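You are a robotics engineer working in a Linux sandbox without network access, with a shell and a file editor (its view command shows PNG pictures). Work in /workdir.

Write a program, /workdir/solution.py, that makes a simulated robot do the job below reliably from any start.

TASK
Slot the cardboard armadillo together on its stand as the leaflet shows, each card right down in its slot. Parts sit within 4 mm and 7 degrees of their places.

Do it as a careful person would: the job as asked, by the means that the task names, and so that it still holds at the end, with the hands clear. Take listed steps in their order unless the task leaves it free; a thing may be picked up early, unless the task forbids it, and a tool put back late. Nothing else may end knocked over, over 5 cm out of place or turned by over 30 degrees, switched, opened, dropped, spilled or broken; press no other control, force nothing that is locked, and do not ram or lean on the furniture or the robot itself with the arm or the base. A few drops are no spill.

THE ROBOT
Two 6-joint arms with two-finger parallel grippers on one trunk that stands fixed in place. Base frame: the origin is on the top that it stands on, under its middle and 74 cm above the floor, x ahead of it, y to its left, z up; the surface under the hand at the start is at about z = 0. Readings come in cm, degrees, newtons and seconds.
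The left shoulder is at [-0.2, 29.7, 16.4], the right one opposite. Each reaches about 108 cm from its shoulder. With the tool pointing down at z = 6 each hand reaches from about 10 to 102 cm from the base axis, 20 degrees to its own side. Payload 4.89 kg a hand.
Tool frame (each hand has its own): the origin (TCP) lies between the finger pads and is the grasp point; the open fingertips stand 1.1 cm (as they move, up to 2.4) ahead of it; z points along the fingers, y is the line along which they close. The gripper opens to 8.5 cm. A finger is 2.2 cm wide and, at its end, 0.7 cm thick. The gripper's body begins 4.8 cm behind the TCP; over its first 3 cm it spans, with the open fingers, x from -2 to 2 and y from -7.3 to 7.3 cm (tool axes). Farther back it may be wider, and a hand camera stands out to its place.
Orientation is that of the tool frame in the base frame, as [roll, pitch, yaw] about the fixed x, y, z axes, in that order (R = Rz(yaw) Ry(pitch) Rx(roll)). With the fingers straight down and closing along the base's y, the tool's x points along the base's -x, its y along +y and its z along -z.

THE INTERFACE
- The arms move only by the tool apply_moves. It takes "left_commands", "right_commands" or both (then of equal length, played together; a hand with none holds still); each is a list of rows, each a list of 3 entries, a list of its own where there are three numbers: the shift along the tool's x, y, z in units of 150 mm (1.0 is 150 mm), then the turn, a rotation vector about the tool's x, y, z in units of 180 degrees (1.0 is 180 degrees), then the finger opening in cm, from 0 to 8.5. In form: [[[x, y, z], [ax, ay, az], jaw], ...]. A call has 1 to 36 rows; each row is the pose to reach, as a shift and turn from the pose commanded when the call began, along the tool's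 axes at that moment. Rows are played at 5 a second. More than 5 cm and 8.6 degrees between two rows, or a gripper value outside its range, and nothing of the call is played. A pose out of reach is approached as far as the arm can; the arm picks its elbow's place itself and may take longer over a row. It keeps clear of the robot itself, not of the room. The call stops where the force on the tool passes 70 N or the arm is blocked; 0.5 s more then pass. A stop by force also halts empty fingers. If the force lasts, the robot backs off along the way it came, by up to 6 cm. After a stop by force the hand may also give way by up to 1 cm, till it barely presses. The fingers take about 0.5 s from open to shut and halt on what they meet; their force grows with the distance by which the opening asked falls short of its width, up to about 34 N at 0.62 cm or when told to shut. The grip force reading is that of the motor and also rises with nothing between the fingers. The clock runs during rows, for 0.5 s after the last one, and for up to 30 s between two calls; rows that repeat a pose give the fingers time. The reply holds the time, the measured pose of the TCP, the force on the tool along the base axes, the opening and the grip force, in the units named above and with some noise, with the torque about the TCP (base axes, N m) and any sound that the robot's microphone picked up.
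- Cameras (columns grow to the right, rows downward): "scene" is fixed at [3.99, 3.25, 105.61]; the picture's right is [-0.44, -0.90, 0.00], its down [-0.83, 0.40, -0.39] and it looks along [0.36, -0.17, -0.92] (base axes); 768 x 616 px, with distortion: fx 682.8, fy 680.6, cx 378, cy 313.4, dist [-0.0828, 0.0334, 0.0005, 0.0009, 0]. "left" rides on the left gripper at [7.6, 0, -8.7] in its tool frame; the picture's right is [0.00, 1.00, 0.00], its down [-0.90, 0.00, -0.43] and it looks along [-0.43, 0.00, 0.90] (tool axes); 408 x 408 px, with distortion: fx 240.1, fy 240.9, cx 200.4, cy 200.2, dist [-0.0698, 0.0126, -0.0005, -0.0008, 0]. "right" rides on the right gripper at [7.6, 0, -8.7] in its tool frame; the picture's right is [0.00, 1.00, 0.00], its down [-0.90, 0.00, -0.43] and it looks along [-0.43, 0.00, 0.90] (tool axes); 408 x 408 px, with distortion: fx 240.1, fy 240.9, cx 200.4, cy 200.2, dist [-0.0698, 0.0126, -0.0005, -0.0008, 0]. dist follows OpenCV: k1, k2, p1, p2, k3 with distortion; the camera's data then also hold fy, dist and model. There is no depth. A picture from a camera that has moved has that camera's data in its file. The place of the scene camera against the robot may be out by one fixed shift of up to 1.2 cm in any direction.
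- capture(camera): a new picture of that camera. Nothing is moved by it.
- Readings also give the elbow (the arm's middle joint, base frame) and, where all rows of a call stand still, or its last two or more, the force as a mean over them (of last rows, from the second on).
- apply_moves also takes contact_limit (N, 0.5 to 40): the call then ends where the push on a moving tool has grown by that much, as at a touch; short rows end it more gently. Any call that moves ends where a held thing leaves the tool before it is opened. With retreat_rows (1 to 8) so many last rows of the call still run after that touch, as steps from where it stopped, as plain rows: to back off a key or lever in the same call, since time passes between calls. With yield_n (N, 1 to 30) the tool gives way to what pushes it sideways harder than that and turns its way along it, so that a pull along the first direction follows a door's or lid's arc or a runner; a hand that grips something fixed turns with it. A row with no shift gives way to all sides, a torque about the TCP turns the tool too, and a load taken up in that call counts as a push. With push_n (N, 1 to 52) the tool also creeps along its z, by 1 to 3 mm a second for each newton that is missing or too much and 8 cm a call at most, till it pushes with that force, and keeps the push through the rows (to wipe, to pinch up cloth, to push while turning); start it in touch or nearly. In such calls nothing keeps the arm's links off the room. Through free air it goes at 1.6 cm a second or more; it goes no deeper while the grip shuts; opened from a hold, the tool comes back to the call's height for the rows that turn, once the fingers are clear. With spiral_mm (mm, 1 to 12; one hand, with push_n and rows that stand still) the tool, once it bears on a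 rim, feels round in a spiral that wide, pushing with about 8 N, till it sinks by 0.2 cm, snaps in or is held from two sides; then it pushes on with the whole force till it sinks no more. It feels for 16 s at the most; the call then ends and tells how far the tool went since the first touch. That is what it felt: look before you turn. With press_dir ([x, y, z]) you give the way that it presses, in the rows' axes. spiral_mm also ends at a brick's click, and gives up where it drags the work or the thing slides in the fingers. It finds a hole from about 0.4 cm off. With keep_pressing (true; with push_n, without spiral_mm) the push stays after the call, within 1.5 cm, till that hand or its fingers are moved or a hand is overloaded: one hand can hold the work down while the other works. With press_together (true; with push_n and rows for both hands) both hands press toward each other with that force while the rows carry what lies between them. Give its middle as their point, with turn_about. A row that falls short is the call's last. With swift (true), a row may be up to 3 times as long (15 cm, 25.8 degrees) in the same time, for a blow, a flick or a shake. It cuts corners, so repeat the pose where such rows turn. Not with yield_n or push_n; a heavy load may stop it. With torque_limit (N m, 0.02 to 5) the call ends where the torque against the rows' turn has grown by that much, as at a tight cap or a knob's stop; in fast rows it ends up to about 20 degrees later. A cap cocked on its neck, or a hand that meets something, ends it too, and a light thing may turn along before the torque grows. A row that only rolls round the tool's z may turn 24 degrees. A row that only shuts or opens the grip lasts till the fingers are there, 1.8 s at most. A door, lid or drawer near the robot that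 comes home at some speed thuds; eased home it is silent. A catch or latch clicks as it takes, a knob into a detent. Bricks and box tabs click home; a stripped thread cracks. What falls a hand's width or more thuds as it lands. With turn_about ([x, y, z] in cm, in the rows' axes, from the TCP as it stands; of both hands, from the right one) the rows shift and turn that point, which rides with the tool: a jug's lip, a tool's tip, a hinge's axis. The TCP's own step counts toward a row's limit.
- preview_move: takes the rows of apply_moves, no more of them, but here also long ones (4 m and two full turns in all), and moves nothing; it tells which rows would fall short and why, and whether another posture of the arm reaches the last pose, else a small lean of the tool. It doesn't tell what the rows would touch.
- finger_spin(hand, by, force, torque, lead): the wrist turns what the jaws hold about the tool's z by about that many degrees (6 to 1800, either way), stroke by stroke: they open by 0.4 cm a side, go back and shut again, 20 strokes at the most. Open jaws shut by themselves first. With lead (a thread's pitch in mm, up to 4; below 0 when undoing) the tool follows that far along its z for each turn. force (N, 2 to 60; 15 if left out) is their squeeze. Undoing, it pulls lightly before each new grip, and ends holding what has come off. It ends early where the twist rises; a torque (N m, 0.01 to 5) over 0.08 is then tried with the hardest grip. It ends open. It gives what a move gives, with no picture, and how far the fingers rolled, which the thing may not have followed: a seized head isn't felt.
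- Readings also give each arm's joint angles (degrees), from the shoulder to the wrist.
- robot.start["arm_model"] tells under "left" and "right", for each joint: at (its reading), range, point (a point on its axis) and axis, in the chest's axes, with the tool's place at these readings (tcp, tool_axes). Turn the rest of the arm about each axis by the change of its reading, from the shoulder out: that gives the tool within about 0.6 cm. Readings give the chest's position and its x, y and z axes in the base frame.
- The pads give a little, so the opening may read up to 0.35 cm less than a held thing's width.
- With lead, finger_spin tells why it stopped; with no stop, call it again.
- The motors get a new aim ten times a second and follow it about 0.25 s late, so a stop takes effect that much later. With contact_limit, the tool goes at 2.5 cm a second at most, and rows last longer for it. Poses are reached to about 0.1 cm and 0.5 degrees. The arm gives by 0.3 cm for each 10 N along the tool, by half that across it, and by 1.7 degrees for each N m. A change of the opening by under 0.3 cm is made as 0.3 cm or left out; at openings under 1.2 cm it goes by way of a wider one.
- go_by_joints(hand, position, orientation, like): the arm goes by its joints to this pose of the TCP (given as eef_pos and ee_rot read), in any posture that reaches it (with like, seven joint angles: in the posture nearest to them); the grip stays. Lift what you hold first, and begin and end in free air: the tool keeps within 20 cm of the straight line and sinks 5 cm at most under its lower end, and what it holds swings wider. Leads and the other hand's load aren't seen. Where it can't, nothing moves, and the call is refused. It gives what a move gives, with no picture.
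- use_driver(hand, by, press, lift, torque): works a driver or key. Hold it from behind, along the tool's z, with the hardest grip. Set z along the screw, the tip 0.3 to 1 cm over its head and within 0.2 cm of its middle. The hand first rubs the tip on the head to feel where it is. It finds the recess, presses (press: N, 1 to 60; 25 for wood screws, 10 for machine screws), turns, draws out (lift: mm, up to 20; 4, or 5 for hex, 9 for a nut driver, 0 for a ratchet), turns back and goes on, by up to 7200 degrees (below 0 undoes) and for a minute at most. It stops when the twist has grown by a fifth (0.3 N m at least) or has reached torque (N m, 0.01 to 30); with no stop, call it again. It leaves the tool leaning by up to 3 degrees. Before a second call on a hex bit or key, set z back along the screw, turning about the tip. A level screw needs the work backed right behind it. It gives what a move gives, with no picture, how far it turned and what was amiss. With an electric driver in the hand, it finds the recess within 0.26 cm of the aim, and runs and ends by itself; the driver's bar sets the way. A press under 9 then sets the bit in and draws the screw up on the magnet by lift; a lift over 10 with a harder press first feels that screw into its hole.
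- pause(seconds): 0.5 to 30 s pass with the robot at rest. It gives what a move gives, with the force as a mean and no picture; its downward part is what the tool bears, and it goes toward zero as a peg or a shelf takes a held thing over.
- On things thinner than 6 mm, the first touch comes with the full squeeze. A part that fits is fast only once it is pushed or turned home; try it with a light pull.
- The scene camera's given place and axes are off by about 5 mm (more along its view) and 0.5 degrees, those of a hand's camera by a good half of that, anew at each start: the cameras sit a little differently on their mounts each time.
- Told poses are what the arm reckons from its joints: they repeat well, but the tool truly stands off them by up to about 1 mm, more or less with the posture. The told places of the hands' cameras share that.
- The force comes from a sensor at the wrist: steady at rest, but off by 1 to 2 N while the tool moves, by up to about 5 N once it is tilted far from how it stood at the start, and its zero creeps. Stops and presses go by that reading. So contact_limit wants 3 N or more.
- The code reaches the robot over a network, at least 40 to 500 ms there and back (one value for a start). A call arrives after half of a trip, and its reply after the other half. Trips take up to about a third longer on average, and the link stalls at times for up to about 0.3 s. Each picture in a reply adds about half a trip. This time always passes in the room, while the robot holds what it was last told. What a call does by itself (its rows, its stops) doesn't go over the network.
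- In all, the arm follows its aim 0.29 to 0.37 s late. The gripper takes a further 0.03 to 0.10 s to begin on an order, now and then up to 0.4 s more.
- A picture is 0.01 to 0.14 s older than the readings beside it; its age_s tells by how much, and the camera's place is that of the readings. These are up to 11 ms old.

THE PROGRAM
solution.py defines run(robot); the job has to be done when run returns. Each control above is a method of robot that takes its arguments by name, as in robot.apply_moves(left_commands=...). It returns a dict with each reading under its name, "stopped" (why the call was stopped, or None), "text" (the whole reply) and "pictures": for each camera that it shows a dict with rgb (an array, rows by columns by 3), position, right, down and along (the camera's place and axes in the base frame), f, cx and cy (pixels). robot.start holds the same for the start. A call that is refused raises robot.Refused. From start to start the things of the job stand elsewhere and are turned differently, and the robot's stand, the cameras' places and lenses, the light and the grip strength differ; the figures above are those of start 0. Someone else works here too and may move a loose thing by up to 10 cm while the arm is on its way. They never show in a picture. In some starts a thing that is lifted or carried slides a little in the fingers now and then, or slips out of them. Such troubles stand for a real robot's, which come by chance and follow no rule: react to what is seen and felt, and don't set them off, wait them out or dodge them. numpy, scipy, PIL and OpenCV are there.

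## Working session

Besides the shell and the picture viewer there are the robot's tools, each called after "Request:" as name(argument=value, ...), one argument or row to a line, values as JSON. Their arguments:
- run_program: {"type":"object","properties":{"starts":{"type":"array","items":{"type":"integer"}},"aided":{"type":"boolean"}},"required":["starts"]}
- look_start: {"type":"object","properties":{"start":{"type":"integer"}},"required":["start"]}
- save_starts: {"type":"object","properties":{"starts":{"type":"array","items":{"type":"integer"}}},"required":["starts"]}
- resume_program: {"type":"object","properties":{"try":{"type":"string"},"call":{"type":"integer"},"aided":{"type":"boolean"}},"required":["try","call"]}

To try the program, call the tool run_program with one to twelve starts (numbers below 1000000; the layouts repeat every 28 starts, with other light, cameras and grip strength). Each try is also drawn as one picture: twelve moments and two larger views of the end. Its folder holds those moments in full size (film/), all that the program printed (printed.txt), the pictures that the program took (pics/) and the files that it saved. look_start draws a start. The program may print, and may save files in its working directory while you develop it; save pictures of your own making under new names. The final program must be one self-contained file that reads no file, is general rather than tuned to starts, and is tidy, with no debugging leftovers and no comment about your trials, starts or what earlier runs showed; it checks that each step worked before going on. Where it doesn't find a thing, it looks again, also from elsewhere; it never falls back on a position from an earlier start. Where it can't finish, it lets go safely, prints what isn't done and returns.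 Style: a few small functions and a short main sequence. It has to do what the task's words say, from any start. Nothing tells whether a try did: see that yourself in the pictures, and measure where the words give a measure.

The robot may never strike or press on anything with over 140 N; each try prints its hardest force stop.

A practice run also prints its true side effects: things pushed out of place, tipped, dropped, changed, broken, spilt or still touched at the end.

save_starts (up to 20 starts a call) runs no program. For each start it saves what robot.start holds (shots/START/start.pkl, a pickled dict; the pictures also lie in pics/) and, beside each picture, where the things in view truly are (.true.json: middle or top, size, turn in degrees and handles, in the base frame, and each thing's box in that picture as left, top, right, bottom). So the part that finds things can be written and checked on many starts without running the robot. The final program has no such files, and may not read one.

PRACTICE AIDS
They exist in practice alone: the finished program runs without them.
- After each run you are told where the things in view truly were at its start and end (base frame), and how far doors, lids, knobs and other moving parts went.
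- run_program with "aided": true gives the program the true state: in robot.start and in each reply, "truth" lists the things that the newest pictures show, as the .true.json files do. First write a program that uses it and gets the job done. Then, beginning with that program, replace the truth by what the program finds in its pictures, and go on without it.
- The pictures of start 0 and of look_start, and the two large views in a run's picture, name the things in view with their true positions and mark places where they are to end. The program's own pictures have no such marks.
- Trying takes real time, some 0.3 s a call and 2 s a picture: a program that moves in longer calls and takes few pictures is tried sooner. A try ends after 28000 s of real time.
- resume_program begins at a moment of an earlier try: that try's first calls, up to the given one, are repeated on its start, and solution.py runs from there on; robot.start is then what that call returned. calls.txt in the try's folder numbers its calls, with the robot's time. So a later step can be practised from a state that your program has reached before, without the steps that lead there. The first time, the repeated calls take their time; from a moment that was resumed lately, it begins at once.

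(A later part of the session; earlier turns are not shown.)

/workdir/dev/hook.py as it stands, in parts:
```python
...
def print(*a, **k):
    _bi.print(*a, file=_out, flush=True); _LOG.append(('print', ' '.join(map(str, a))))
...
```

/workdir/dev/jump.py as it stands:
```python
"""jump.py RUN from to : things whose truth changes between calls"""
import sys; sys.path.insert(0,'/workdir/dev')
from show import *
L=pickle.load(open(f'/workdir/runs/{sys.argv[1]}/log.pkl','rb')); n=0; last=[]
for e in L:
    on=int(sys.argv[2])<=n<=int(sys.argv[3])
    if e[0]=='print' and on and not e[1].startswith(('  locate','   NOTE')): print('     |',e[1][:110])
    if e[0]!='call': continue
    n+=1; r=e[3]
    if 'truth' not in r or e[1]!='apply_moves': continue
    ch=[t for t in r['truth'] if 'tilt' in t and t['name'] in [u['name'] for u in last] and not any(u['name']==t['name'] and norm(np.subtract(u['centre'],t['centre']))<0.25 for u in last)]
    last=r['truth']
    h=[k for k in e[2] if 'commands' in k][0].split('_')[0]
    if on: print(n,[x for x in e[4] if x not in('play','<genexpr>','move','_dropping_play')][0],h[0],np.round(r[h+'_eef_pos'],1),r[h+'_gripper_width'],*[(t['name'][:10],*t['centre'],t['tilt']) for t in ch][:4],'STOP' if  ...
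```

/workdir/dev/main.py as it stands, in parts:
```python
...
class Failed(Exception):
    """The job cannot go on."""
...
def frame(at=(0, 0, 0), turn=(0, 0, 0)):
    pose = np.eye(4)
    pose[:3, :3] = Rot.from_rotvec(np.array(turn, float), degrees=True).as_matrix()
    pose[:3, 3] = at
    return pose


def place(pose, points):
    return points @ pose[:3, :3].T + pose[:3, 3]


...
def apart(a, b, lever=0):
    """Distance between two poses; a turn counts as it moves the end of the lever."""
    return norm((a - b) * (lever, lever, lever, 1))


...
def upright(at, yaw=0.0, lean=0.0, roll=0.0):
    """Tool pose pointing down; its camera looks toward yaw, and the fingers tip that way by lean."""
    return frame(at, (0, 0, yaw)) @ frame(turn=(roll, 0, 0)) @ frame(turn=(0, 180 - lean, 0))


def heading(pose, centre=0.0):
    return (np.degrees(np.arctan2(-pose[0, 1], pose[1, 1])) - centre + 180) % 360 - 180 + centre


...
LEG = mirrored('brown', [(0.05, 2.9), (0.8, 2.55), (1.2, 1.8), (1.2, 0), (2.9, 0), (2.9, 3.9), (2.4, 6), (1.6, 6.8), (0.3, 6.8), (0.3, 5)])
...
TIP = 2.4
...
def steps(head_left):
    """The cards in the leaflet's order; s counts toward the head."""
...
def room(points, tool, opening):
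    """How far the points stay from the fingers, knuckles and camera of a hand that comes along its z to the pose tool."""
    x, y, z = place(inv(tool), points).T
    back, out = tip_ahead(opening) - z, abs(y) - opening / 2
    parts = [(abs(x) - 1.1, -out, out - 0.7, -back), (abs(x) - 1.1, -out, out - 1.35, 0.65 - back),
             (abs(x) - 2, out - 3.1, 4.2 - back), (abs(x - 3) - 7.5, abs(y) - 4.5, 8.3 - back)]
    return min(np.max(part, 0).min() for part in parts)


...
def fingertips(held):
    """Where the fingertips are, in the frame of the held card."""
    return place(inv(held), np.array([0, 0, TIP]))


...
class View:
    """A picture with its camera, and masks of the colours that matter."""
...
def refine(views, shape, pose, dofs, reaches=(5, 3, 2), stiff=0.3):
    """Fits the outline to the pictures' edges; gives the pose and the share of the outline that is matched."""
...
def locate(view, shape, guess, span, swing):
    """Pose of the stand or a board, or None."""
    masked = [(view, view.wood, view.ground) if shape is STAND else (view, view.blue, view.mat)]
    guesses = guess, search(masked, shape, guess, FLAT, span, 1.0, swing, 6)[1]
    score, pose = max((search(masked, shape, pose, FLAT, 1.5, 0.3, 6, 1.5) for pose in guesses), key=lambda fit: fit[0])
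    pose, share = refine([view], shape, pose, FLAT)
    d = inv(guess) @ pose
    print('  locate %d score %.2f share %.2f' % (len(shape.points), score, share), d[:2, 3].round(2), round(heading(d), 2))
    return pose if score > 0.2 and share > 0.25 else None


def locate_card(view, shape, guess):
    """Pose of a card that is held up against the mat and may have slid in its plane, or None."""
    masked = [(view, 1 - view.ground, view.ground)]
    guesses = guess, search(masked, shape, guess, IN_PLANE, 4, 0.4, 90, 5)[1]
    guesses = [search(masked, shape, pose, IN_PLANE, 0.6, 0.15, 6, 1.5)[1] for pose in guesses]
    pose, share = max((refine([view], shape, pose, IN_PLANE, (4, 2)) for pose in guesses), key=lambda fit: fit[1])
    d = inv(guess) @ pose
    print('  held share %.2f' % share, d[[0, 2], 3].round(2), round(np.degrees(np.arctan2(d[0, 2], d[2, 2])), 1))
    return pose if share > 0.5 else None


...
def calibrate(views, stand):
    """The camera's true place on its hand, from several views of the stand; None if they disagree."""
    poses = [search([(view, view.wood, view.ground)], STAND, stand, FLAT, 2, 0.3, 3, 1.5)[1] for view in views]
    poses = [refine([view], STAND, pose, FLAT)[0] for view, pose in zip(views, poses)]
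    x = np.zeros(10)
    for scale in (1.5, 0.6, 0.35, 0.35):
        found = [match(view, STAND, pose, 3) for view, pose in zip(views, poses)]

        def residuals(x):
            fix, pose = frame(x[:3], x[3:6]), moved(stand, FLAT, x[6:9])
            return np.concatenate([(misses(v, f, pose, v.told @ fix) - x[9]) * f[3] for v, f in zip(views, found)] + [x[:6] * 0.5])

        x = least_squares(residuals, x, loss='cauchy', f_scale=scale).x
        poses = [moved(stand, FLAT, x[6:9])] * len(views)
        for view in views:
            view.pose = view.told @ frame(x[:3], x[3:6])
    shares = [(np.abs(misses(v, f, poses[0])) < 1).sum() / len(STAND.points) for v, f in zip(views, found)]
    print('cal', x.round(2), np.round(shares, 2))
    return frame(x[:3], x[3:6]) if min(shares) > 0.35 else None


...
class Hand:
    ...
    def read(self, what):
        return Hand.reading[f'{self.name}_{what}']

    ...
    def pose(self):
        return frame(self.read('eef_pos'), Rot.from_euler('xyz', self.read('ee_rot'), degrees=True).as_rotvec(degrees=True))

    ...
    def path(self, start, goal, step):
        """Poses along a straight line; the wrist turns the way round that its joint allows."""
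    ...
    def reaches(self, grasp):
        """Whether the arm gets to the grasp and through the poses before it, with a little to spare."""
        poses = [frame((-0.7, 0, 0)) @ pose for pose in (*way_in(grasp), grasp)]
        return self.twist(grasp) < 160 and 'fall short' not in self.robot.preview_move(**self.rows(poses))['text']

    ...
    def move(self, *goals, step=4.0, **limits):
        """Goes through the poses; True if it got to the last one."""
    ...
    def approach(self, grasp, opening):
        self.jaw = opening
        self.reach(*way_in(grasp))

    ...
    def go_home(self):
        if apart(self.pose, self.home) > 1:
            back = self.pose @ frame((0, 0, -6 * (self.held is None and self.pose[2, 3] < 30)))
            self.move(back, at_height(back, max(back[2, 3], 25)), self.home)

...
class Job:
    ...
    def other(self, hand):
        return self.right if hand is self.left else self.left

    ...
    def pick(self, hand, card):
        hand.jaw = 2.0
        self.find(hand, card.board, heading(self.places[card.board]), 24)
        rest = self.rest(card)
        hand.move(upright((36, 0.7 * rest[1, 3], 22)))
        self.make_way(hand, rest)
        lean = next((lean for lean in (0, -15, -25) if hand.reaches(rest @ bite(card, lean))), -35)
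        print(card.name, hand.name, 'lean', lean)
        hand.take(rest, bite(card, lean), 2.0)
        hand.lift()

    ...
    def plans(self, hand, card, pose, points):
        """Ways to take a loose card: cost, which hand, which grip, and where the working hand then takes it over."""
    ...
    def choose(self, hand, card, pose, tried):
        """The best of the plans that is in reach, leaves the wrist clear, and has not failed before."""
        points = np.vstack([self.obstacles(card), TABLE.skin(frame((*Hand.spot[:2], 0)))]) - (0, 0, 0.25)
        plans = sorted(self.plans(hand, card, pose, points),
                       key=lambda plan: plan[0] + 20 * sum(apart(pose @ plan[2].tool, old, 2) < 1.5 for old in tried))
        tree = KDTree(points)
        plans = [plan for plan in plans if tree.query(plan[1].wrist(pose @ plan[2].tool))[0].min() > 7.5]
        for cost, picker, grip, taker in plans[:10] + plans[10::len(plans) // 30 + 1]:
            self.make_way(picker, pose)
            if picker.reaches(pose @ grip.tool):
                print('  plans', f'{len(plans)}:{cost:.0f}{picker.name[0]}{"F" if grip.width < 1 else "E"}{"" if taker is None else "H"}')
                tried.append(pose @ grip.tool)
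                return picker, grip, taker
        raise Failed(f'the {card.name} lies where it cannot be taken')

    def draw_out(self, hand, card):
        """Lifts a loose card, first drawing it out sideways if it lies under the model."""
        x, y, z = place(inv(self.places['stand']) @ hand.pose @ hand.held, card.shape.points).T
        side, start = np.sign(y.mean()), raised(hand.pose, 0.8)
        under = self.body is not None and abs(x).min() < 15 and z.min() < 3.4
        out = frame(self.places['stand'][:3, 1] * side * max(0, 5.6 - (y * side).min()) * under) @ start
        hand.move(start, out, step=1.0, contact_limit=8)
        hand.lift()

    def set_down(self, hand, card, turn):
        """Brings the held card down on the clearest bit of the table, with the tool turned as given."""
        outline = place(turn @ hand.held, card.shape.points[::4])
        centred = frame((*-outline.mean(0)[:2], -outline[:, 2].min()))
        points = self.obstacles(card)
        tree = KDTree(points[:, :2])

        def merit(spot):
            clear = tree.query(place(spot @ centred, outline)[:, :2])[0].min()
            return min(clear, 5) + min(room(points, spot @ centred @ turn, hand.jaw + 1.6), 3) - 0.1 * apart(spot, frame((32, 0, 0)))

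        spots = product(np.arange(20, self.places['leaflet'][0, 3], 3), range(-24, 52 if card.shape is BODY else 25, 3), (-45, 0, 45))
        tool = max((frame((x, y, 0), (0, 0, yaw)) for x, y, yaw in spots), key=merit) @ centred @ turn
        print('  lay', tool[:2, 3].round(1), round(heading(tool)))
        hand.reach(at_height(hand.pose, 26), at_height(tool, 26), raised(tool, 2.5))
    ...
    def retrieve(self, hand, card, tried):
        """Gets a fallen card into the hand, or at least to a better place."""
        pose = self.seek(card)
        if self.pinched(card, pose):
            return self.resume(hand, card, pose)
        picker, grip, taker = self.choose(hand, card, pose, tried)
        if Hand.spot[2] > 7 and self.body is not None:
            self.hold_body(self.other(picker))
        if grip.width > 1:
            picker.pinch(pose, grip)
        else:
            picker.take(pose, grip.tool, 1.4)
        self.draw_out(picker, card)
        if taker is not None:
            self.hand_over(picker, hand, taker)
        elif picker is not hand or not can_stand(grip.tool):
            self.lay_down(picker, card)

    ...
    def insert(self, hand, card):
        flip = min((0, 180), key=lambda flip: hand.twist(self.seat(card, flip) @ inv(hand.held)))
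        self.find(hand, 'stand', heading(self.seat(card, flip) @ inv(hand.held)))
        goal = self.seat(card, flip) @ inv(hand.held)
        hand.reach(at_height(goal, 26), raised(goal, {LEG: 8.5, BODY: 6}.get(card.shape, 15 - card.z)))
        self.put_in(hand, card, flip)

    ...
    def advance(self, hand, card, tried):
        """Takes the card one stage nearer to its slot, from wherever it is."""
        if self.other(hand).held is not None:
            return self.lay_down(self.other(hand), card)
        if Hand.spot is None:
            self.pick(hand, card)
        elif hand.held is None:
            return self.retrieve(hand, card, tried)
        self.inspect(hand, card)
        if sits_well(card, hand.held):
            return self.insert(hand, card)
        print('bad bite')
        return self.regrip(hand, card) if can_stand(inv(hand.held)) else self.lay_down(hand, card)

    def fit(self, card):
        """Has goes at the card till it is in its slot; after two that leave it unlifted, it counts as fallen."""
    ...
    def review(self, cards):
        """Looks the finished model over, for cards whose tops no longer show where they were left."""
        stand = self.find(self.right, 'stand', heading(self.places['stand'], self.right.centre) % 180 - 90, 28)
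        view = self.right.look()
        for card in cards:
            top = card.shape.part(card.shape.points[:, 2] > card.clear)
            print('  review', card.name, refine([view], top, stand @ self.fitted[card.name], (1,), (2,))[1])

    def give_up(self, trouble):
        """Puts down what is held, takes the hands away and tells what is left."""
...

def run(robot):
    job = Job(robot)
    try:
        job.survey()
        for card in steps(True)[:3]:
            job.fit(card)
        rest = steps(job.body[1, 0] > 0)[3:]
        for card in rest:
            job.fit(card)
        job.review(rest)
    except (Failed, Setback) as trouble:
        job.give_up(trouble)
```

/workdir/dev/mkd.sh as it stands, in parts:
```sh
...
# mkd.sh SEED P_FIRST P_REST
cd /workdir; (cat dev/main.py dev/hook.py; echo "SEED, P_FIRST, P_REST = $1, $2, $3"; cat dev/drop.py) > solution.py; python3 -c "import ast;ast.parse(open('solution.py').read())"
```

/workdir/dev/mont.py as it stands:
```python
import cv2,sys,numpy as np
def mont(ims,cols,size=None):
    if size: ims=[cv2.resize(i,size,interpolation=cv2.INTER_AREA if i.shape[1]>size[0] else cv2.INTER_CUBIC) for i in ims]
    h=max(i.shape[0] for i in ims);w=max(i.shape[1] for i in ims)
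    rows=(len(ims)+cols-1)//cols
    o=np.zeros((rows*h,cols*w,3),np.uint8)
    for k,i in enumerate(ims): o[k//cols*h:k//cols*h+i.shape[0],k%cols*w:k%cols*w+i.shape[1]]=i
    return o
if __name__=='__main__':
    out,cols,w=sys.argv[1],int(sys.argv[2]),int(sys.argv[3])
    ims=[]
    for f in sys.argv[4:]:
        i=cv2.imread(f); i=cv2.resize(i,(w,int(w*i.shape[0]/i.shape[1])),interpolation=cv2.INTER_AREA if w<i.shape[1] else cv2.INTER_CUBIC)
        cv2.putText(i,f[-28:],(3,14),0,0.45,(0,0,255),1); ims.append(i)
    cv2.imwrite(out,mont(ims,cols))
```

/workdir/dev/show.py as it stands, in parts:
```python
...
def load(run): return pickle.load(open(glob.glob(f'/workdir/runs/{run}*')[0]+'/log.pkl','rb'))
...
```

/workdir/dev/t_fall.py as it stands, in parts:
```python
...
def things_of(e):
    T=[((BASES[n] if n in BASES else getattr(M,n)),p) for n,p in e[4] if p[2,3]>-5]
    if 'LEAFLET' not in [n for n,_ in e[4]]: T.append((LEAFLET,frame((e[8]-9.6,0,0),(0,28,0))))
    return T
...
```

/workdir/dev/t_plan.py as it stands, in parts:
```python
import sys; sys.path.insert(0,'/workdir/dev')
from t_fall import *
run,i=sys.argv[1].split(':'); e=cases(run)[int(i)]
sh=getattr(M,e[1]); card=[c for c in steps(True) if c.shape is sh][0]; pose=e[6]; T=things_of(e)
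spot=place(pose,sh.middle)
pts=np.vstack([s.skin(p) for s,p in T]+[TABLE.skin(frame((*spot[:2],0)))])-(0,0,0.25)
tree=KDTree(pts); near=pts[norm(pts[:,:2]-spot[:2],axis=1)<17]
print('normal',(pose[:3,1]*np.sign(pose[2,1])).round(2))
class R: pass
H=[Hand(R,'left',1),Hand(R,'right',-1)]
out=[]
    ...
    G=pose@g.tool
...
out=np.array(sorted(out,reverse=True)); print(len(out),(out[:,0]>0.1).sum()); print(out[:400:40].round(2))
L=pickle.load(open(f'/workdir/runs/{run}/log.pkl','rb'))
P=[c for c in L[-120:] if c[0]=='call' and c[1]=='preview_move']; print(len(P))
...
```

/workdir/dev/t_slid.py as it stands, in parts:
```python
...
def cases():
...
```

```bash
cd /workdir; python3 - <<'E'
s=open('dev/main.py').read()
def rep(a,b):
    global s
    assert s.count(a)==1,(a,s.count(a)); s=s.replace(a,b)
rep('''        """The best of the plans that is in reach, leaves the wrist clear, and has not failed before."""''',
    '''        """The best of the plans that is in reach, leaves the wrist clear, and has not failed before; or None."""''')
rep('''                return picker, grip, taker
        raise Failed(f'the {card.name} lies where it cannot be taken')
''','''                return picker, grip, taker
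        return None

    def sweeps(self, card, pose):
        """Ways to push a card along the table: the room that it and the fingers have, and the tool's first and last pose."""
        points, skin = self.obstacles(card), card.shape.skin(pose)
        tree = KDTree(points[:, :2])
        for yaw, z in product(range(0, 360, 15), (0.15, 0.75)):
            way = frame((*Hand.spot[:2], z), (0, 0, yaw))
            x, y, over = place(inv(way), skin).T
            met = x[(abs(y) < 0.7) & (over > 0.2)]
            if len(met):
                tools = [way @ upright((met.min() + ahead, 0, TIP)) for ahead in (-2, 2, 6)]
                gaps = [tree.query(skin[:, :2] + way[:2, 0] * ahead)[0] for ahead in (0, 2, 6)]
                if (gaps[1] > np.minimum(gaps[0] - 0.3, 0.3)).all() and min(room(points, tool, 0) for tool in tools) > 0.1:
                    yield gaps[2].min() - z, tools[0], tools[2]

    def nudge(self, card, pose):
        """Pushes a card that cannot be taken as it lies to a freer place, with the shut fingertips."""
        for (_, first, last), hand in product(sorted(self.sweeps(card, pose), key=lambda sweep: -sweep[0]), self.hands):
            if hand.reaches(first) and hand.reaches(last):
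                self.other(hand).go_home()
                hand.approach(first, 0)
                return hand.move(first, last, step=1.0, contact_limit=5)
        raise Failed(f'the {card.name} lies where it cannot be taken')
''')
rep('''        picker, grip, taker = self.choose(hand, card, pose, tried)
''','''        plan = self.choose(hand, card, pose, tried)
        if plan is None:
            return self.nudge(card, pose)
        picker, grip, taker = plan
''')
open('dev/main.py','w').write(s)
E
cat > dev/t_sweep.py <<'E'
import sys; sys.path.insert(0,'/workdir/dev')
from t_fall import *
for a in sys.argv[1:]:
  run,i=a.split(':'); C=cases(run)
  for i in (range(len(C)) if i=='all' else map(int,i.split(','))):
    e=C[i]
    if e[6] is None: continue
    sh=getattr(M,e[1]); card=[c for c in steps(True) if c.shape is sh][0]; pose=e[6]; T=things_of(e)
    Hand.spot=place(pose,sh.middle)
    class J:
        obstacles=lambda s,c: np.vstack([s.skin(p) for s,p in T])
    S=sorted(Job.sweeps(J(),card,pose),key=lambda s:-s[0])
    print(run,i,e[1],Hand.spot.round(1),len(S),[(round(s[0],1),round(heading(s[1])),s[1][2,3].round(2)) for s in S[:4]])
E
python3 dev/t_sweep.py 034_start2:3 034_start18:all 034_start9:all 034_start6:all | sed 's/np.float64//g'; tail -22 runs/034_start2/calls.txt | cut -c1-120 | head -3; grep -n "capture" runs/034_start2/calls.txt | tail -5 | cut -c1-100
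```

```text
034_start2 3 EARS [ 35.2 -17.5   1.4] 4 [((3.4), 165, (2.55)), ((2.8), 165, (3.15)), ((2.1), 150, (2.55)), ((1.5), 150, (3.15))]
034_start18 0 LEG [43.7 14.7  3.9] 0 []
034_start18 1 LEG [ 30.4 -10.1   2.9] 4 [((1.7), -60, (2.55)), ((1.1), -60, (3.15)), ((0.5), 120, (2.55)), ((-0.1), 120, (3.15))]
034_start18 2 SMALL_GOLD [ 44.4 -26.2   1.7] 0 []
034_start18 3 EARS [ 33.2 -14.5   1.9] 0 []
034_start18 4 EARS [ 33.3 -14.5   1.7] 0 []
034_start18 5 EARS [ 33.5 -14.5   1.7] 0 []
034_start9 0 LARGE_GOLD [38.1 -8.8  2.4] 0 []
034_start9 1 LARGE_GOLD [38.7 -8.9  2.3] 0 []
034_start9 2 SMALL_GOLD [52.4 10.8  0.2] 0 []
034_start9 3 SMALL_GOLD [52.4 10.8  0.3] 0 []
034_start9 4 SMALL_GOLD [44.2 -5.2 11.3] 0 []
034_start6 0 SMALL_SILVER [35.2 11.1  1.4] 0 []
034_start6 1 SMALL_SILVER [35.2 11.1  1.4] 0 []
034_start6 2 SMALL_SILVER [35.2 11.4  1.5] 0 []
034_start6 3 SMALL_SILVER [35.2 11.5  1.5] 0 []
034_start6 4 SMALL_GOLD [30.9 18.1  3.5] 0 []
034_start6 5 SMALL_GOLD [42.8  1.6  0.2] 10 [((3.3), -90, (2.55)), ((3.2), -75, (2.55)), ((2.1), -105, (2.55)), ((1.8), -60, (2.55))]
034_start6 6 SMALL_GOLD [ 51.7 -42.    0.2] 10 [((6.0), 30, (2.55)), ((5.0), 45, (2.55)), ((4.7), -60, (2.55)), ((3.8), -75, (2.55))]
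034_start6 7 SMALL_GOLD [ 51.7 -42.    0.2] 10 [((6.0), 30, (2.55)), ((5.0), 45, (2.55)), ((4.7), -60, (2.55)), ((3.8), -75, (2.55))]
034_start6 8 SMALL_GOLD [40.8  3.2  0.2] 12 [((3.9), -60, (2.55)), ((3.5), -75, (2.55)), ((2.7), -45, (2.55)), ((2.1), -90, (2.55))]
447 936.1 s preview_move
448 936.2 s preview_move
449 936.3 s preview_move
430:430 896.0 s capture
437:437 912.3 s capture
439:439 915.7 s capture
441:441 919.1 s capture
443:443 922.6 s capture
```

```bash
cd /workdir; python3 - <<'E'
s=open('dev/main.py').read()
def rep(a,b):
    global s
    assert s.count(a)==1,(a,s.count(a)); s=s.replace(a,b)
rep('''        for yaw, z in product(range(0, 360, 15), (0.15, 0.75)):
            way = frame((*Hand.spot[:2], z), (0, 0, yaw))
''','''        for yaw, aside, z in product(range(0, 360, 10), (-2, 0, 2), (0.15, 0.75)):
            way = frame((*Hand.spot[:2], z), (0, 0, yaw)) @ frame((0, aside, 0))
''')
rep("for ahead in (-2, 2, 6)]","for ahead in (-2, 1, 4)]")
rep("for ahead in (0, 2, 6)]","for ahead in (0, 2, 4)]")
rep("(gaps[1] > np.minimum(gaps[0] - 0.3, 0.3)).all()","(gaps[1] > np.minimum(gaps[0] - 0.7, 0.3)).all()")
rep("yield gaps[2].min() - z, tools[0], tools[2]","yield gaps[2].mean() - z - abs(aside), tools[0], tools[2]")
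open('dev/main.py','w').write(s)
E
time python3 dev/t_sweep.py 034_start2:3 034_start18:2,3 034_start9:0,2 034_start6:0,4 | sed 's/np.float64//g'; sed -n 440,447p runs/034_start2/calls.txt
```

```text
034_start2 3 EARS [ 35.2 -17.5   1.4] 33 [((4.7), 170, (2.55)), ((4.2), 160, (2.55)), ((4.1), 170, (3.15)), ((3.7), -40, (2.55))]
034_start18 2 SMALL_GOLD [ 44.4 -26.2   1.7] 26 [((0.5), 60, (3.15)), ((0.5), 120, (3.15)), ((0.2), 50, (3.15)), ((0.2), 130, (3.15))]
034_start18 3 EARS [ 33.2 -14.5   1.9] 14 [((2.4), 160, (2.55)), ((1.8), 150, (2.55)), ((1.8), 160, (3.15)), ((1.2), 150, (3.15))]
034_start9 0 LARGE_GOLD [38.1 -8.8  2.4] 6 [((2.1), -60, (2.55)), ((1.5), -60, (3.15)), ((0.1), -60, (2.55)), ((-0.1), -70, (2.55))]
034_start9 2 SMALL_GOLD [52.4 10.8  0.2] 10 [((3.5), 100, (2.55)), ((3.0), -100, (2.55)), ((2.9), -90, (2.55)), ((2.5), -80, (2.55))]
034_start6 0 SMALL_SILVER [35.2 11.1  1.4] 32 [((3.0), -80, (3.15)), ((2.9), -90, (3.15)), ((2.9), -70, (3.15)), ((2.7), -60, (3.15))]
034_start6 4 SMALL_GOLD [30.9 18.1  3.5] 12 [((-2.4), -100, (3.15)), ((-2.5), -90, (3.15)), ((-2.5), -160, (3.15)), ((-2.5), -150, (3.15))]
440 919.1 s apply_moves
441 919.1 s capture
442 922.5 s apply_moves
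443 922.6 s capture
444 935.4 s apply_moves
445 936.0 s preview_move
446 936.1 s preview_move
447 936.1 s preview_move
real	0m4.365s
user	0m4.245s
sys	0m0.284s
```

```bash
cd /workdir; cat > dev/mkres.py <<'E'
"""mkres.py RUN idx 'card name' [extra code]: solution.py that goes on with this fallen card (resume after its seek)"""
import sys; sys.path.insert(0,'/workdir/dev')
from fall import *
run,i,name=sys.argv[1:4]; e=cases(run)[int(i)]; L=pickle.load(open(f'/workdir/runs/{run}/log.pkl','rb'))
fix={}; hand=None
for c in L:
    if c[0]=='call' and c[1]=='capture': hand=c[2]['camera']
    if c[0]=='fit' and c[2] in('inspect','locate_card'): fix[hand]=(inv(View(c[3],np.eye(4)).told)@c[4]).tolist()
T=[(n,p) for n,p in e[4] if n!='HOLDER']; P={}
for n,p in T[:4]: P[{'STAND':'stand','LEAFLET':'leaflet'}.get(n,n)]=p
body=[p for n,p in T if n=='BODY'][0]; cards=steps(body[1,0]>0); k=[c.name for c in cards].index(name)
F={c.name:(inv(P['stand'])@p).tolist() for c,(n,p) in zip(cards[:k],T[4:])}
src=open('/workdir/dev/main.py').read()+f'''
def run(robot):
    job=Job(robot); job.places={{k:np.array(v) for k,v in { {k:v.tolist() for k,v in P.items()} }.items()}}
    job.fitted={{k:np.array(v) for k,v in {F}.items()}}
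    for h in job.hands: h.fix=np.array({fix}[h.name]); h.jaw=round(h.read('gripper_width'),1)
    card=steps({bool(body[1,0]>0)})[{k}]; adv=job.advance
    def advance(*a):
        if Hand.spot is None: Hand.spot=np.array({list(map(float,e[3][:2]))}+[1])
        adv(*a)
    job.advance=advance
    {sys.argv[4] if len(sys.argv)>4 else ''}
    try: job.fit(card)
    except (Failed, Setback) as t: job.give_up(t)
'''+open('/workdir/dev/hook.py').read()
open('/workdir/solution.py','w').write(src)
E
python3 dev/mkres.py 034_start2 3 'ear card'; python3 -c "import ast;ast.parse(open('solution.py').read())"
```

```text
(no output)
```

Request:
resume_program(
  try="034_start2",
  call=444,
  aided=true,
)

```text
start 2: the program ran to its end; ended at 1214 s after 191 calls; force stops 0; side effects: none; picture: runs/035_start2/film.png
truly, at the start (base frame, cm): slotted stand middle [35.4, -4.9, 1.2], turned -53.0 degrees; leg card middle [43.9, 17.7, 4.0], turned -94.0 degrees; leg card middle [43.6, 12.2, 4.0], turned -94.0 degrees; small gold band middle [44.2, -28.0, 3.7], turned -91.0 degrees; small silver band middle [30.1, -32.6, 4.4], turned -91.0 degrees; large gold band middle [44.0, -37.6, 4.8], turned -91.0 degrees; large silver band middle [30.0, -37.4, 5.0], turned -91.0 degrees; large gold band middle [29.9, -42.2, 4.8], turned -91.0 degrees; small silver band middle [30.2, -27.8, 4.4], turned -91.0 degrees; small gold band middle [44.1, -32.8, 3.7], turned -91.0 degrees; ear card middle [32.0, 18.5, 3.9], turned -94.0 degrees; black tail ring middle [31.6, 13.0, 2.9], turned -94.0 degrees; long body card middle [38.3, 24.1, 4.3], turned 176.0 degrees; armadillo leaflet middle [66.0, -7.0, 13.3], turned -90.0 degrees; band board middle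 [37.0, -35.1, 1.0], turned -91.0 degrees; body board middle [38.0, 18.1, 1.0], turned -94.0 degrees
truly, at the end (base frame, cm): slotted stand middle [35.4, -5.0, 1.2], turned -53.0 degrees; leg card middle [33.1, -1.8, 4.4], turned -53.0 degrees; leg card middle [37.8, -8.1, 4.4], turned -53.0 degrees; small gold band middle [30.8, 1.3, 8.7], turned -54.0 degrees; small silver band middle [38.5, -9.2, 9.1], turned -53.0 degrees; large gold band middle [37.0, -7.1, 9.3], turned -54.0 degrees; large silver band middle [35.4, -5.0, 9.3], turned -54.0 degrees; large gold band middle [33.9, -2.9, 9.3], turned -54.0 degrees; small silver band middle [32.3, -0.8, 9.1], turned -54.0 degrees; small gold band middle [40.1, -11.2, 8.7], turned -55.0 degrees; ear card middle [41.7, -13.4, 9.1], turned 127.0 degrees; black tail ring middle [29.1, 3.5, 7.5], turned -54.0 degrees; long body card middle [35.4, -4.9, 8.3], turned 127.0 degrees; yellow duster middle [29.2, -67.8, 1.5], its own corners [[38.6, -74.1, 0.1], [35.9, -59.0, 2.0], [19.4, -63.0, 0.1], [26.9, -78.4, 0.1]], 30% lying open; band board middle [37.0, -35.0, 1.0], turned -91.0 degrees
```

```bash
cd /workdir; grep -v "locate\|NOTE" runs/035_start2/out.txt | cut -c1-130; python3 dev/jump.py 035_start2 0 200 | grep -i "nudge\|approach\|reach l.*ear\|ear card" | head -20 | cut -c1-160
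```

```text
  fallen share 0.69 [ 35.21 -17.5    1.41] tilt 32 score 0.44
  fallen share 0.79 [ 35.22 -17.49   1.39] tilt 33 score 0.57
  fallen share 0.84 [ 35.24 -17.48   1.37] tilt 31 score 0.58
  plans 220:79lE
  touch -0.27
  pinched 7.14 7.33 16.6
  lay [18.4 -6.3] 0
  fallen share 0.86 [19.92 -6.01  0.25] tilt 0 score 0.84
  plans 875:8lEH
  touch -0.00
  pinched 4.74 4.75 16.9
  held share 0.90 [0.03 0.06] -0.4
  body share 0.90 [-0.    0.03] 0.53
  seat [ 0.01 -0.03  0.7 ] 0.62 False
  press 0.11 True
44 nudge r [ 40.  -18.4   3.2] 0.0 ('leg card', 33.0, -2.0, 5.0, 2) ('small gold', 30.7, 0.8, 9.6, 2) ('small silv', 38.8, -9.4, 9.0, 3) ('large gold', 37.2, -7
86 nudge r [ 40.  -18.3   3.2] 0.0 ('leg card', 33.0, -1.9, 4.8, 2) ('small gold', 30.6, 0.9, 9.4, 1) ('large silv', 35.5, -5.2, 9.6, 3) ('large gold', 33.9, -3
132 draw_out l [ 36.  -17.5   3.9] 7.33 ('ear card', 35.1, -17.5, 2.1, 86) 
133 lift l [ 36.  -17.6   6.9] 7.33 ('ear card', 35.1, -17.5, 5.1, 86) 
134 lift l [ 36.  -17.5  22. ] 7.33 ('ear card', 35.1, -17.4, 20.3, 86) 
135 reach l [18.5 -6.5  3.6] 7.33 ('ear card', 20.0, -6.2, 2.5, 90) 
136 push_down l [18.4 -6.4  1.6] 7.33 ('ear card', 20.0, -6.1, 0.4, 90) STOP
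157 draw_out l [20.5 -7.4  2.9] 4.75 ('ear card', 20.0, -6.1, 1.0, 90) 
158 lift l [20.5 -7.3  6. ] 4.75 ('ear card', 20.0, -6.1, 4.0, 90) 
159 lift l [25.6 -7.3 22. ] 4.75 ('ear card', 25.1, -6.1, 20.1, 90) 
160 reach l [31.3 -2.2 26.7] 4.75 ('ear card', 31.5, -2.5, 24.4, 45) 
166 go_home r [ 39.9 -52.   34. ] 0.53 ('ear card', 39.9, -52.1, 31.8, 1) 
167 inspect r [ 38.1 -21.   26.9] 0.53 ('ear card', 37.5, -20.2, 25.0, 28) 
171 find r [37.7 -3.1 26.1] 0.53 ('ear card', 37.8, -3.1, 23.9, 1) 
173 reach r [ 41.7 -13.4  20.4] 0.53 ('ear card', 41.7, -13.4, 18.2, 0) 
178 lower r [ 41.6 -13.4  14.6] 0.53 ('ear card', 41.6, -13.4, 12.4, 0) 
179 push_down r [ 41.6 -13.3  12. ] 0.53 ('ear card', 41.6, -13.3, 9.7, 0) 
180 grip r [ 41.6 -13.2  11.9] 1.28 ('ear card', 41.7, -13.4, 9.1, 0) 
```

```bash
cd /workdir; python3 - <<'E'
s=open('dev/main.py').read()
def rep(a,b):
    global s
    assert s.count(a)==1,(a,s.count(a)); s=s.replace(a,b)
rep('''             (abs(x) - 2, out - 3.1, 4.2 - back), (abs(x - 3) - 7.5, abs(y) - 4.5, 8.3 - back)]''',
'''             (abs(x) - 2, out - 3.1, 4.2 - back), (abs(x) - 2, abs(y) - 6.7, 4.2 - back, 0.8 * (out - 3.1) - 0.6 * (back - 4.8)),
             (abs(x - 3) - 7.5, abs(y) - 4.5, 8.3 - back)]''')
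rep("from the fingers, knuckles and camera of","from the fingers, knuckles, links and camera of")
rep('''    def nudge(self, card, pose):''','''    def nudge(self, card, pose, tried):''')
rep('''            if hand.reaches(first) and hand.reaches(last):
''','''            if all(apart(first, old, 2) > 1.5 for old in tried) and hand.reaches(first) and hand.reaches(last):
                tried.append(first)
''')
rep("return self.nudge(card, pose)","return self.nudge(card, pose, tried)")
rep("min(room(points, tool, 0) for tool in tools) > 0.1:","min(room(points, tool, 0) for tool in tools) > 0.1:")
open('dev/main.py','w').write(s)
E
python3 dev/t_sweep.py 034_start2:3 034_start18:2,3 034_start9:0,2 034_start6:0,4 | sed 's/np.float64//g'; for c in 034_start18:3 034_start9:0 034_start9:2 034_start6:0 034_start6:4; do python3 dev/t_plan.py $c | sed -n 2p; done;  python3 dev/mkres.py 034_start2 3 'ear card' 'job.choose=(lambda c,n=[0]: lambda *a: (n.append(0), None if len(n)<3 else c(*a))[1])(job.choose)'
```

```text
034_start2 3 EARS [ 35.2 -17.5   1.4] 16 [((2.7), 170, (2.55)), ((2.2), 160, (2.55)), ((2.1), 170, (3.15)), ((1.7), -40, (2.55))]
034_start18 2 SMALL_GOLD [ 44.4 -26.2   1.7] 26 [((0.5), 60, (3.15)), ((0.5), 120, (3.15)), ((0.2), 50, (3.15)), ((0.2), 130, (3.15))]
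034_start18 3 EARS [ 33.2 -14.5   1.9] 3 [((0.6), 140, (3.15)), ((-0.1), 130, (3.15)), ((-0.8), -40, (3.15))]
034_start9 0 LARGE_GOLD [38.1 -8.8  2.4] 2 [((0.1), -60, (2.55)), ((-0.5), -60, (3.15))]
034_start9 2 SMALL_GOLD [52.4 10.8  0.2] 3 [((2.9), -90, (2.55)), ((2.5), -80, (2.55)), ((2.1), -70, (2.55))]
034_start6 0 SMALL_SILVER [35.2 11.1  1.4] 32 [((3.0), -80, (3.15)), ((2.9), -90, (3.15)), ((2.9), -70, (3.15)), ((2.7), -60, (3.15))]
034_start6 4 SMALL_GOLD [30.9 18.1  3.5] 4 [((-2.5), -140, (3.15)), ((-2.6), -130, (3.15)), ((-2.6), 60, (3.15)), ((-2.6), 50, (3.15))]
417 125
68 52
872 3
558 398
96 48
```

Request:
resume_program(
  try="034_start2",
  call=444,
  aided=true,
)

```text
start 2: the program ran to its end; ended at 1109 s after 68 calls; force stops 0; side effects: none; picture: runs/036_start2/film.png
truly, at the start (base frame, cm): slotted stand middle [35.4, -4.9, 1.2], turned -53.0 degrees; leg card middle [43.9, 17.7, 4.0], turned -94.0 degrees; leg card middle [43.6, 12.2, 4.0], turned -94.0 degrees; small gold band middle [44.2, -28.0, 3.7], turned -91.0 degrees; small silver band middle [30.1, -32.6, 4.4], turned -91.0 degrees; large gold band middle [44.0, -37.6, 4.8], turned -91.0 degrees; large silver band middle [30.0, -37.4, 5.0], turned -91.0 degrees; large gold band middle [29.9, -42.2, 4.8], turned -91.0 degrees; small silver band middle [30.2, -27.8, 4.4], turned -91.0 degrees; small gold band middle [44.1, -32.8, 3.7], turned -91.0 degrees; ear card middle [32.0, 18.5, 3.9], turned -94.0 degrees; black tail ring middle [31.6, 13.0, 2.9], turned -94.0 degrees; long body card middle [38.3, 24.1, 4.3], turned 176.0 degrees; armadillo leaflet middle [66.0, -7.0, 13.3], turned -90.0 degrees; band board middle [37.0, -35.1, 1.0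], turned -91.0 degrees; body board middle [38.0, 18.1, 1.0], turned -94.0 degrees
truly, at the end (base frame, cm): slotted stand middle [35.4, -5.0, 1.2], turned -53.0 degrees; leg card middle [33.1, -1.8, 4.4], turned -53.0 degrees; leg card middle [37.8, -8.1, 4.4], turned -53.0 degrees; small gold band middle [30.8, 1.3, 8.7], turned -54.0 degrees; small silver band middle [38.6, -9.1, 9.1], turned -53.0 degrees; large gold band middle [37.0, -7.0, 9.3], turned -54.0 degrees; large silver band middle [35.4, -5.0, 9.3], turned -54.0 degrees; large gold band middle [33.9, -2.8, 9.3], turned -54.0 degrees; small silver band middle [32.3, -0.8, 9.1], turned -54.0 degrees; small gold band middle [40.1, -11.2, 8.7], turned -55.0 degrees; ear card middle [41.7, -13.4, 9.1], turned 126.0 degrees; black tail ring middle [29.2, 3.5, 7.5], turned -54.0 degrees; long body card middle [35.4, -4.9, 8.3], turned 127.0 degrees; band board middle [37.0, -35.0, 1.0], turned -91.0 degrees; yellow duster middle [29.2, -67.8, 1.5], its own corners [[38.6, -74.1, 0.1], [35.9, -59.0, 2.0], [19.4, -63.0, 0.1], [26.9, -78.4, 0.1]], 30% lying open
```

```bash
cd /workdir; grep -v "locate\|NOTE" runs/036_start2/out.txt | cut -c1-130; python3 dev/jump.py 036_start2 0 40 | grep -i "nudge\|reach\|ear card" | head -12 | cut -c1-160
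```

```text
  fallen share 0.74 [ 35.22 -17.5    1.37] tilt 32 score 0.45
  fallen share 0.77 [ 32.44 -15.74   0.25] tilt 0 score 0.74
  plans 111:12lEH
  touch -0.02
  pinched 3.84 4.0 16.1
  held share 0.88 [-0.01 -0.03] 0.3
  body share 0.88 [-0.   -0.04] 0.24
  seat [-0.1   0.07  0.56] 0.51 False
  press 0.10 True
13 reach r [ 40.1 -20.4  10.6] 0.0 
14 nudge r [ 34.  -19.3   2.5] 0.0 ('ear card', 32.5, -15.7, 0.3, 90) 
27 reach l [ 32.6 -17.7  10.5] 4.73 
34 draw_out l [ 33.  -17.6   3.1] 4.0 ('ear card', 32.4, -15.6, 1.1, 90) 
35 lift l [ 32.9 -17.7   6. ] 4.0 ('ear card', 32.4, -15.7, 4.0, 90) 
36 lift l [ 32.9 -17.6  22.1] 4.0 ('ear card', 32.4, -15.7, 20.1, 90) 
37 reach l [30.5  0.2 24.4] 4.0 ('ear card', 31.5, -2.5, 24.4, 45) 
38 reach r [33.9 -9.3 31.7] 1.91 
```

```bash
cd /workdir; cat > dev/t_rev.py <<'E'
import sys; sys.path.insert(0,'/workdir/dev')
from show import *
import main as M, copy
for d in sorted(glob.glob('/workdir/runs/034*')):
    L=[e for e in pickle.load(open(d+'/log.pkl','rb')) if e[0]=='fit' and e[2]=='review']; o=[]
    for e in L:
        v=View(e[3],np.eye(4)); v.pose=e[4]; sh=copy.copy(LEG); sh.points,sh.normals,sh.rims,sh.half=e[5]
        o.append('%.2f/%.2f'%(refine([v],sh,e[6],(1,),(2,))[1],refine([v],sh,e[6]@frame((0,1.3,0)),(1,),(2,))[1]))
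    print(*o)
E
python3 dev/t_rev.py
```

```text
1.00/0.41 1.00/0.70 0.96/0.33 0.95/0.24 0.81/0.71 0.76/0.65 1.00/0.18 1.00/0.27 0.86/0.45
1.00/0.56 1.00/0.41 0.96/0.26 0.76/0.24 0.95/0.10 0.65/0.12 1.00/0.24 1.00/0.13 0.86/0.33

1.00/0.48 1.00/0.81 1.00/0.26 0.90/0.19 1.00/0.38 0.76/0.65 1.00/0.12 1.00/0.07 0.92/0.49
1.00/0.44 1.00/0.19 1.00/0.33 1.00/0.29 0.71/0.48 0.88/0.29 0.94/0.29 1.00/0.20 0.69/0.33
1.00/0.30 1.00/0.33 1.00/0.41 0.90/0.29 0.95/0.43 0.71/0.53 1.00/0.24 1.00/0.40 0.92/0.43
```

```bash
cd /workdir; python3 - <<'E'
s=open('dev/main.py').read()
def rep(a,b):
    global s
    assert s.count(a)==1,(a,s.count(a)); s=s.replace(a,b)
rep("heading(self.places['stand'], self.right.centre) % 180 - 90, 28)","heading(self.places['stand']) % 180 - 90, 31)")
rep("""            print('  review', card.name, refine([view], top, stand @ self.fitted[card.name], (1,), (2,))[1])
""","""            _, share = refine([view], top, stand @ self.fitted[card.name], (1,), (2,))
            print('  review %.2f' % share)
            if share < 0.5:
                print(f'The {card.name} does not show in its slot any more.')
""")
open('dev/main.py','w').write(s)
E
cat > dev/mkfinal.py <<'E'
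"""main.py without the development prints -> solution.py"""
import re,ast
out=[]
for l in open('/workdir/dev/main.py'):
    t=l.strip()
    if t.startswith(("print('  ","print('cal'","print('bad bite')","print(card.name, hand.name, 'lean'","d = inv(")): continue
    out.append(l)
s=''.join(out).replace("for cost, picker, grip, taker in plans[:10]","for _, picker, grip, taker in plans[:10]")
ast.parse(s); open('/workdir/solution.py','w').write(s)
print(len(out),'lines; prints:',*[l.strip() for l in out if 'print(' in l],sep='\n'); print('longest',max(map(len,out)))
E
python3 dev/mkfinal.py
python3 - <<'E'
import ast,builtins
src=open('/workdir/solution.py').read(); t=ast.parse(src)
import re
names=[n.name for n in ast.walk(t) if isinstance(n,(ast.FunctionDef,ast.ClassDef))]+[x.id for n in t.body if isinstance(n,ast.Assign) for tt in n.targets for x in ast.walk(tt) if isinstance(x,ast.Name)]
print('unused',[n for n in names if len(re.findall(r'\b'+n+r'\b',src))<2])
for f in ast.walk(t):
    if isinstance(f,ast.FunctionDef):
        st={x.id for x in ast.walk(f) if isinstance(x,ast.Name) and isinstance(x.ctx,ast.Store)}|{a.arg for a in f.args.args}; ld={x.id for x in ast.walk(f) if isinstance(x,ast.Name) and isinstance(x.ctx,ast.Load)}
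        if st-ld-{'_','self'}: print(f.name,st-ld)
        if f.end_lineno-f.lineno>21: print('long',f.name,f.end_lineno-f.lineno)
E
```

```text
1008
lines; prints:
print(f'{card.name}: {setback}')
print(f'The {card.name} does not show in its slot any more.')
print(f'Stopped: {trouble}. Not fitted: {", ".join(card.name for card in left) or "nothing"}.')
longest 142
unused ['run']
```

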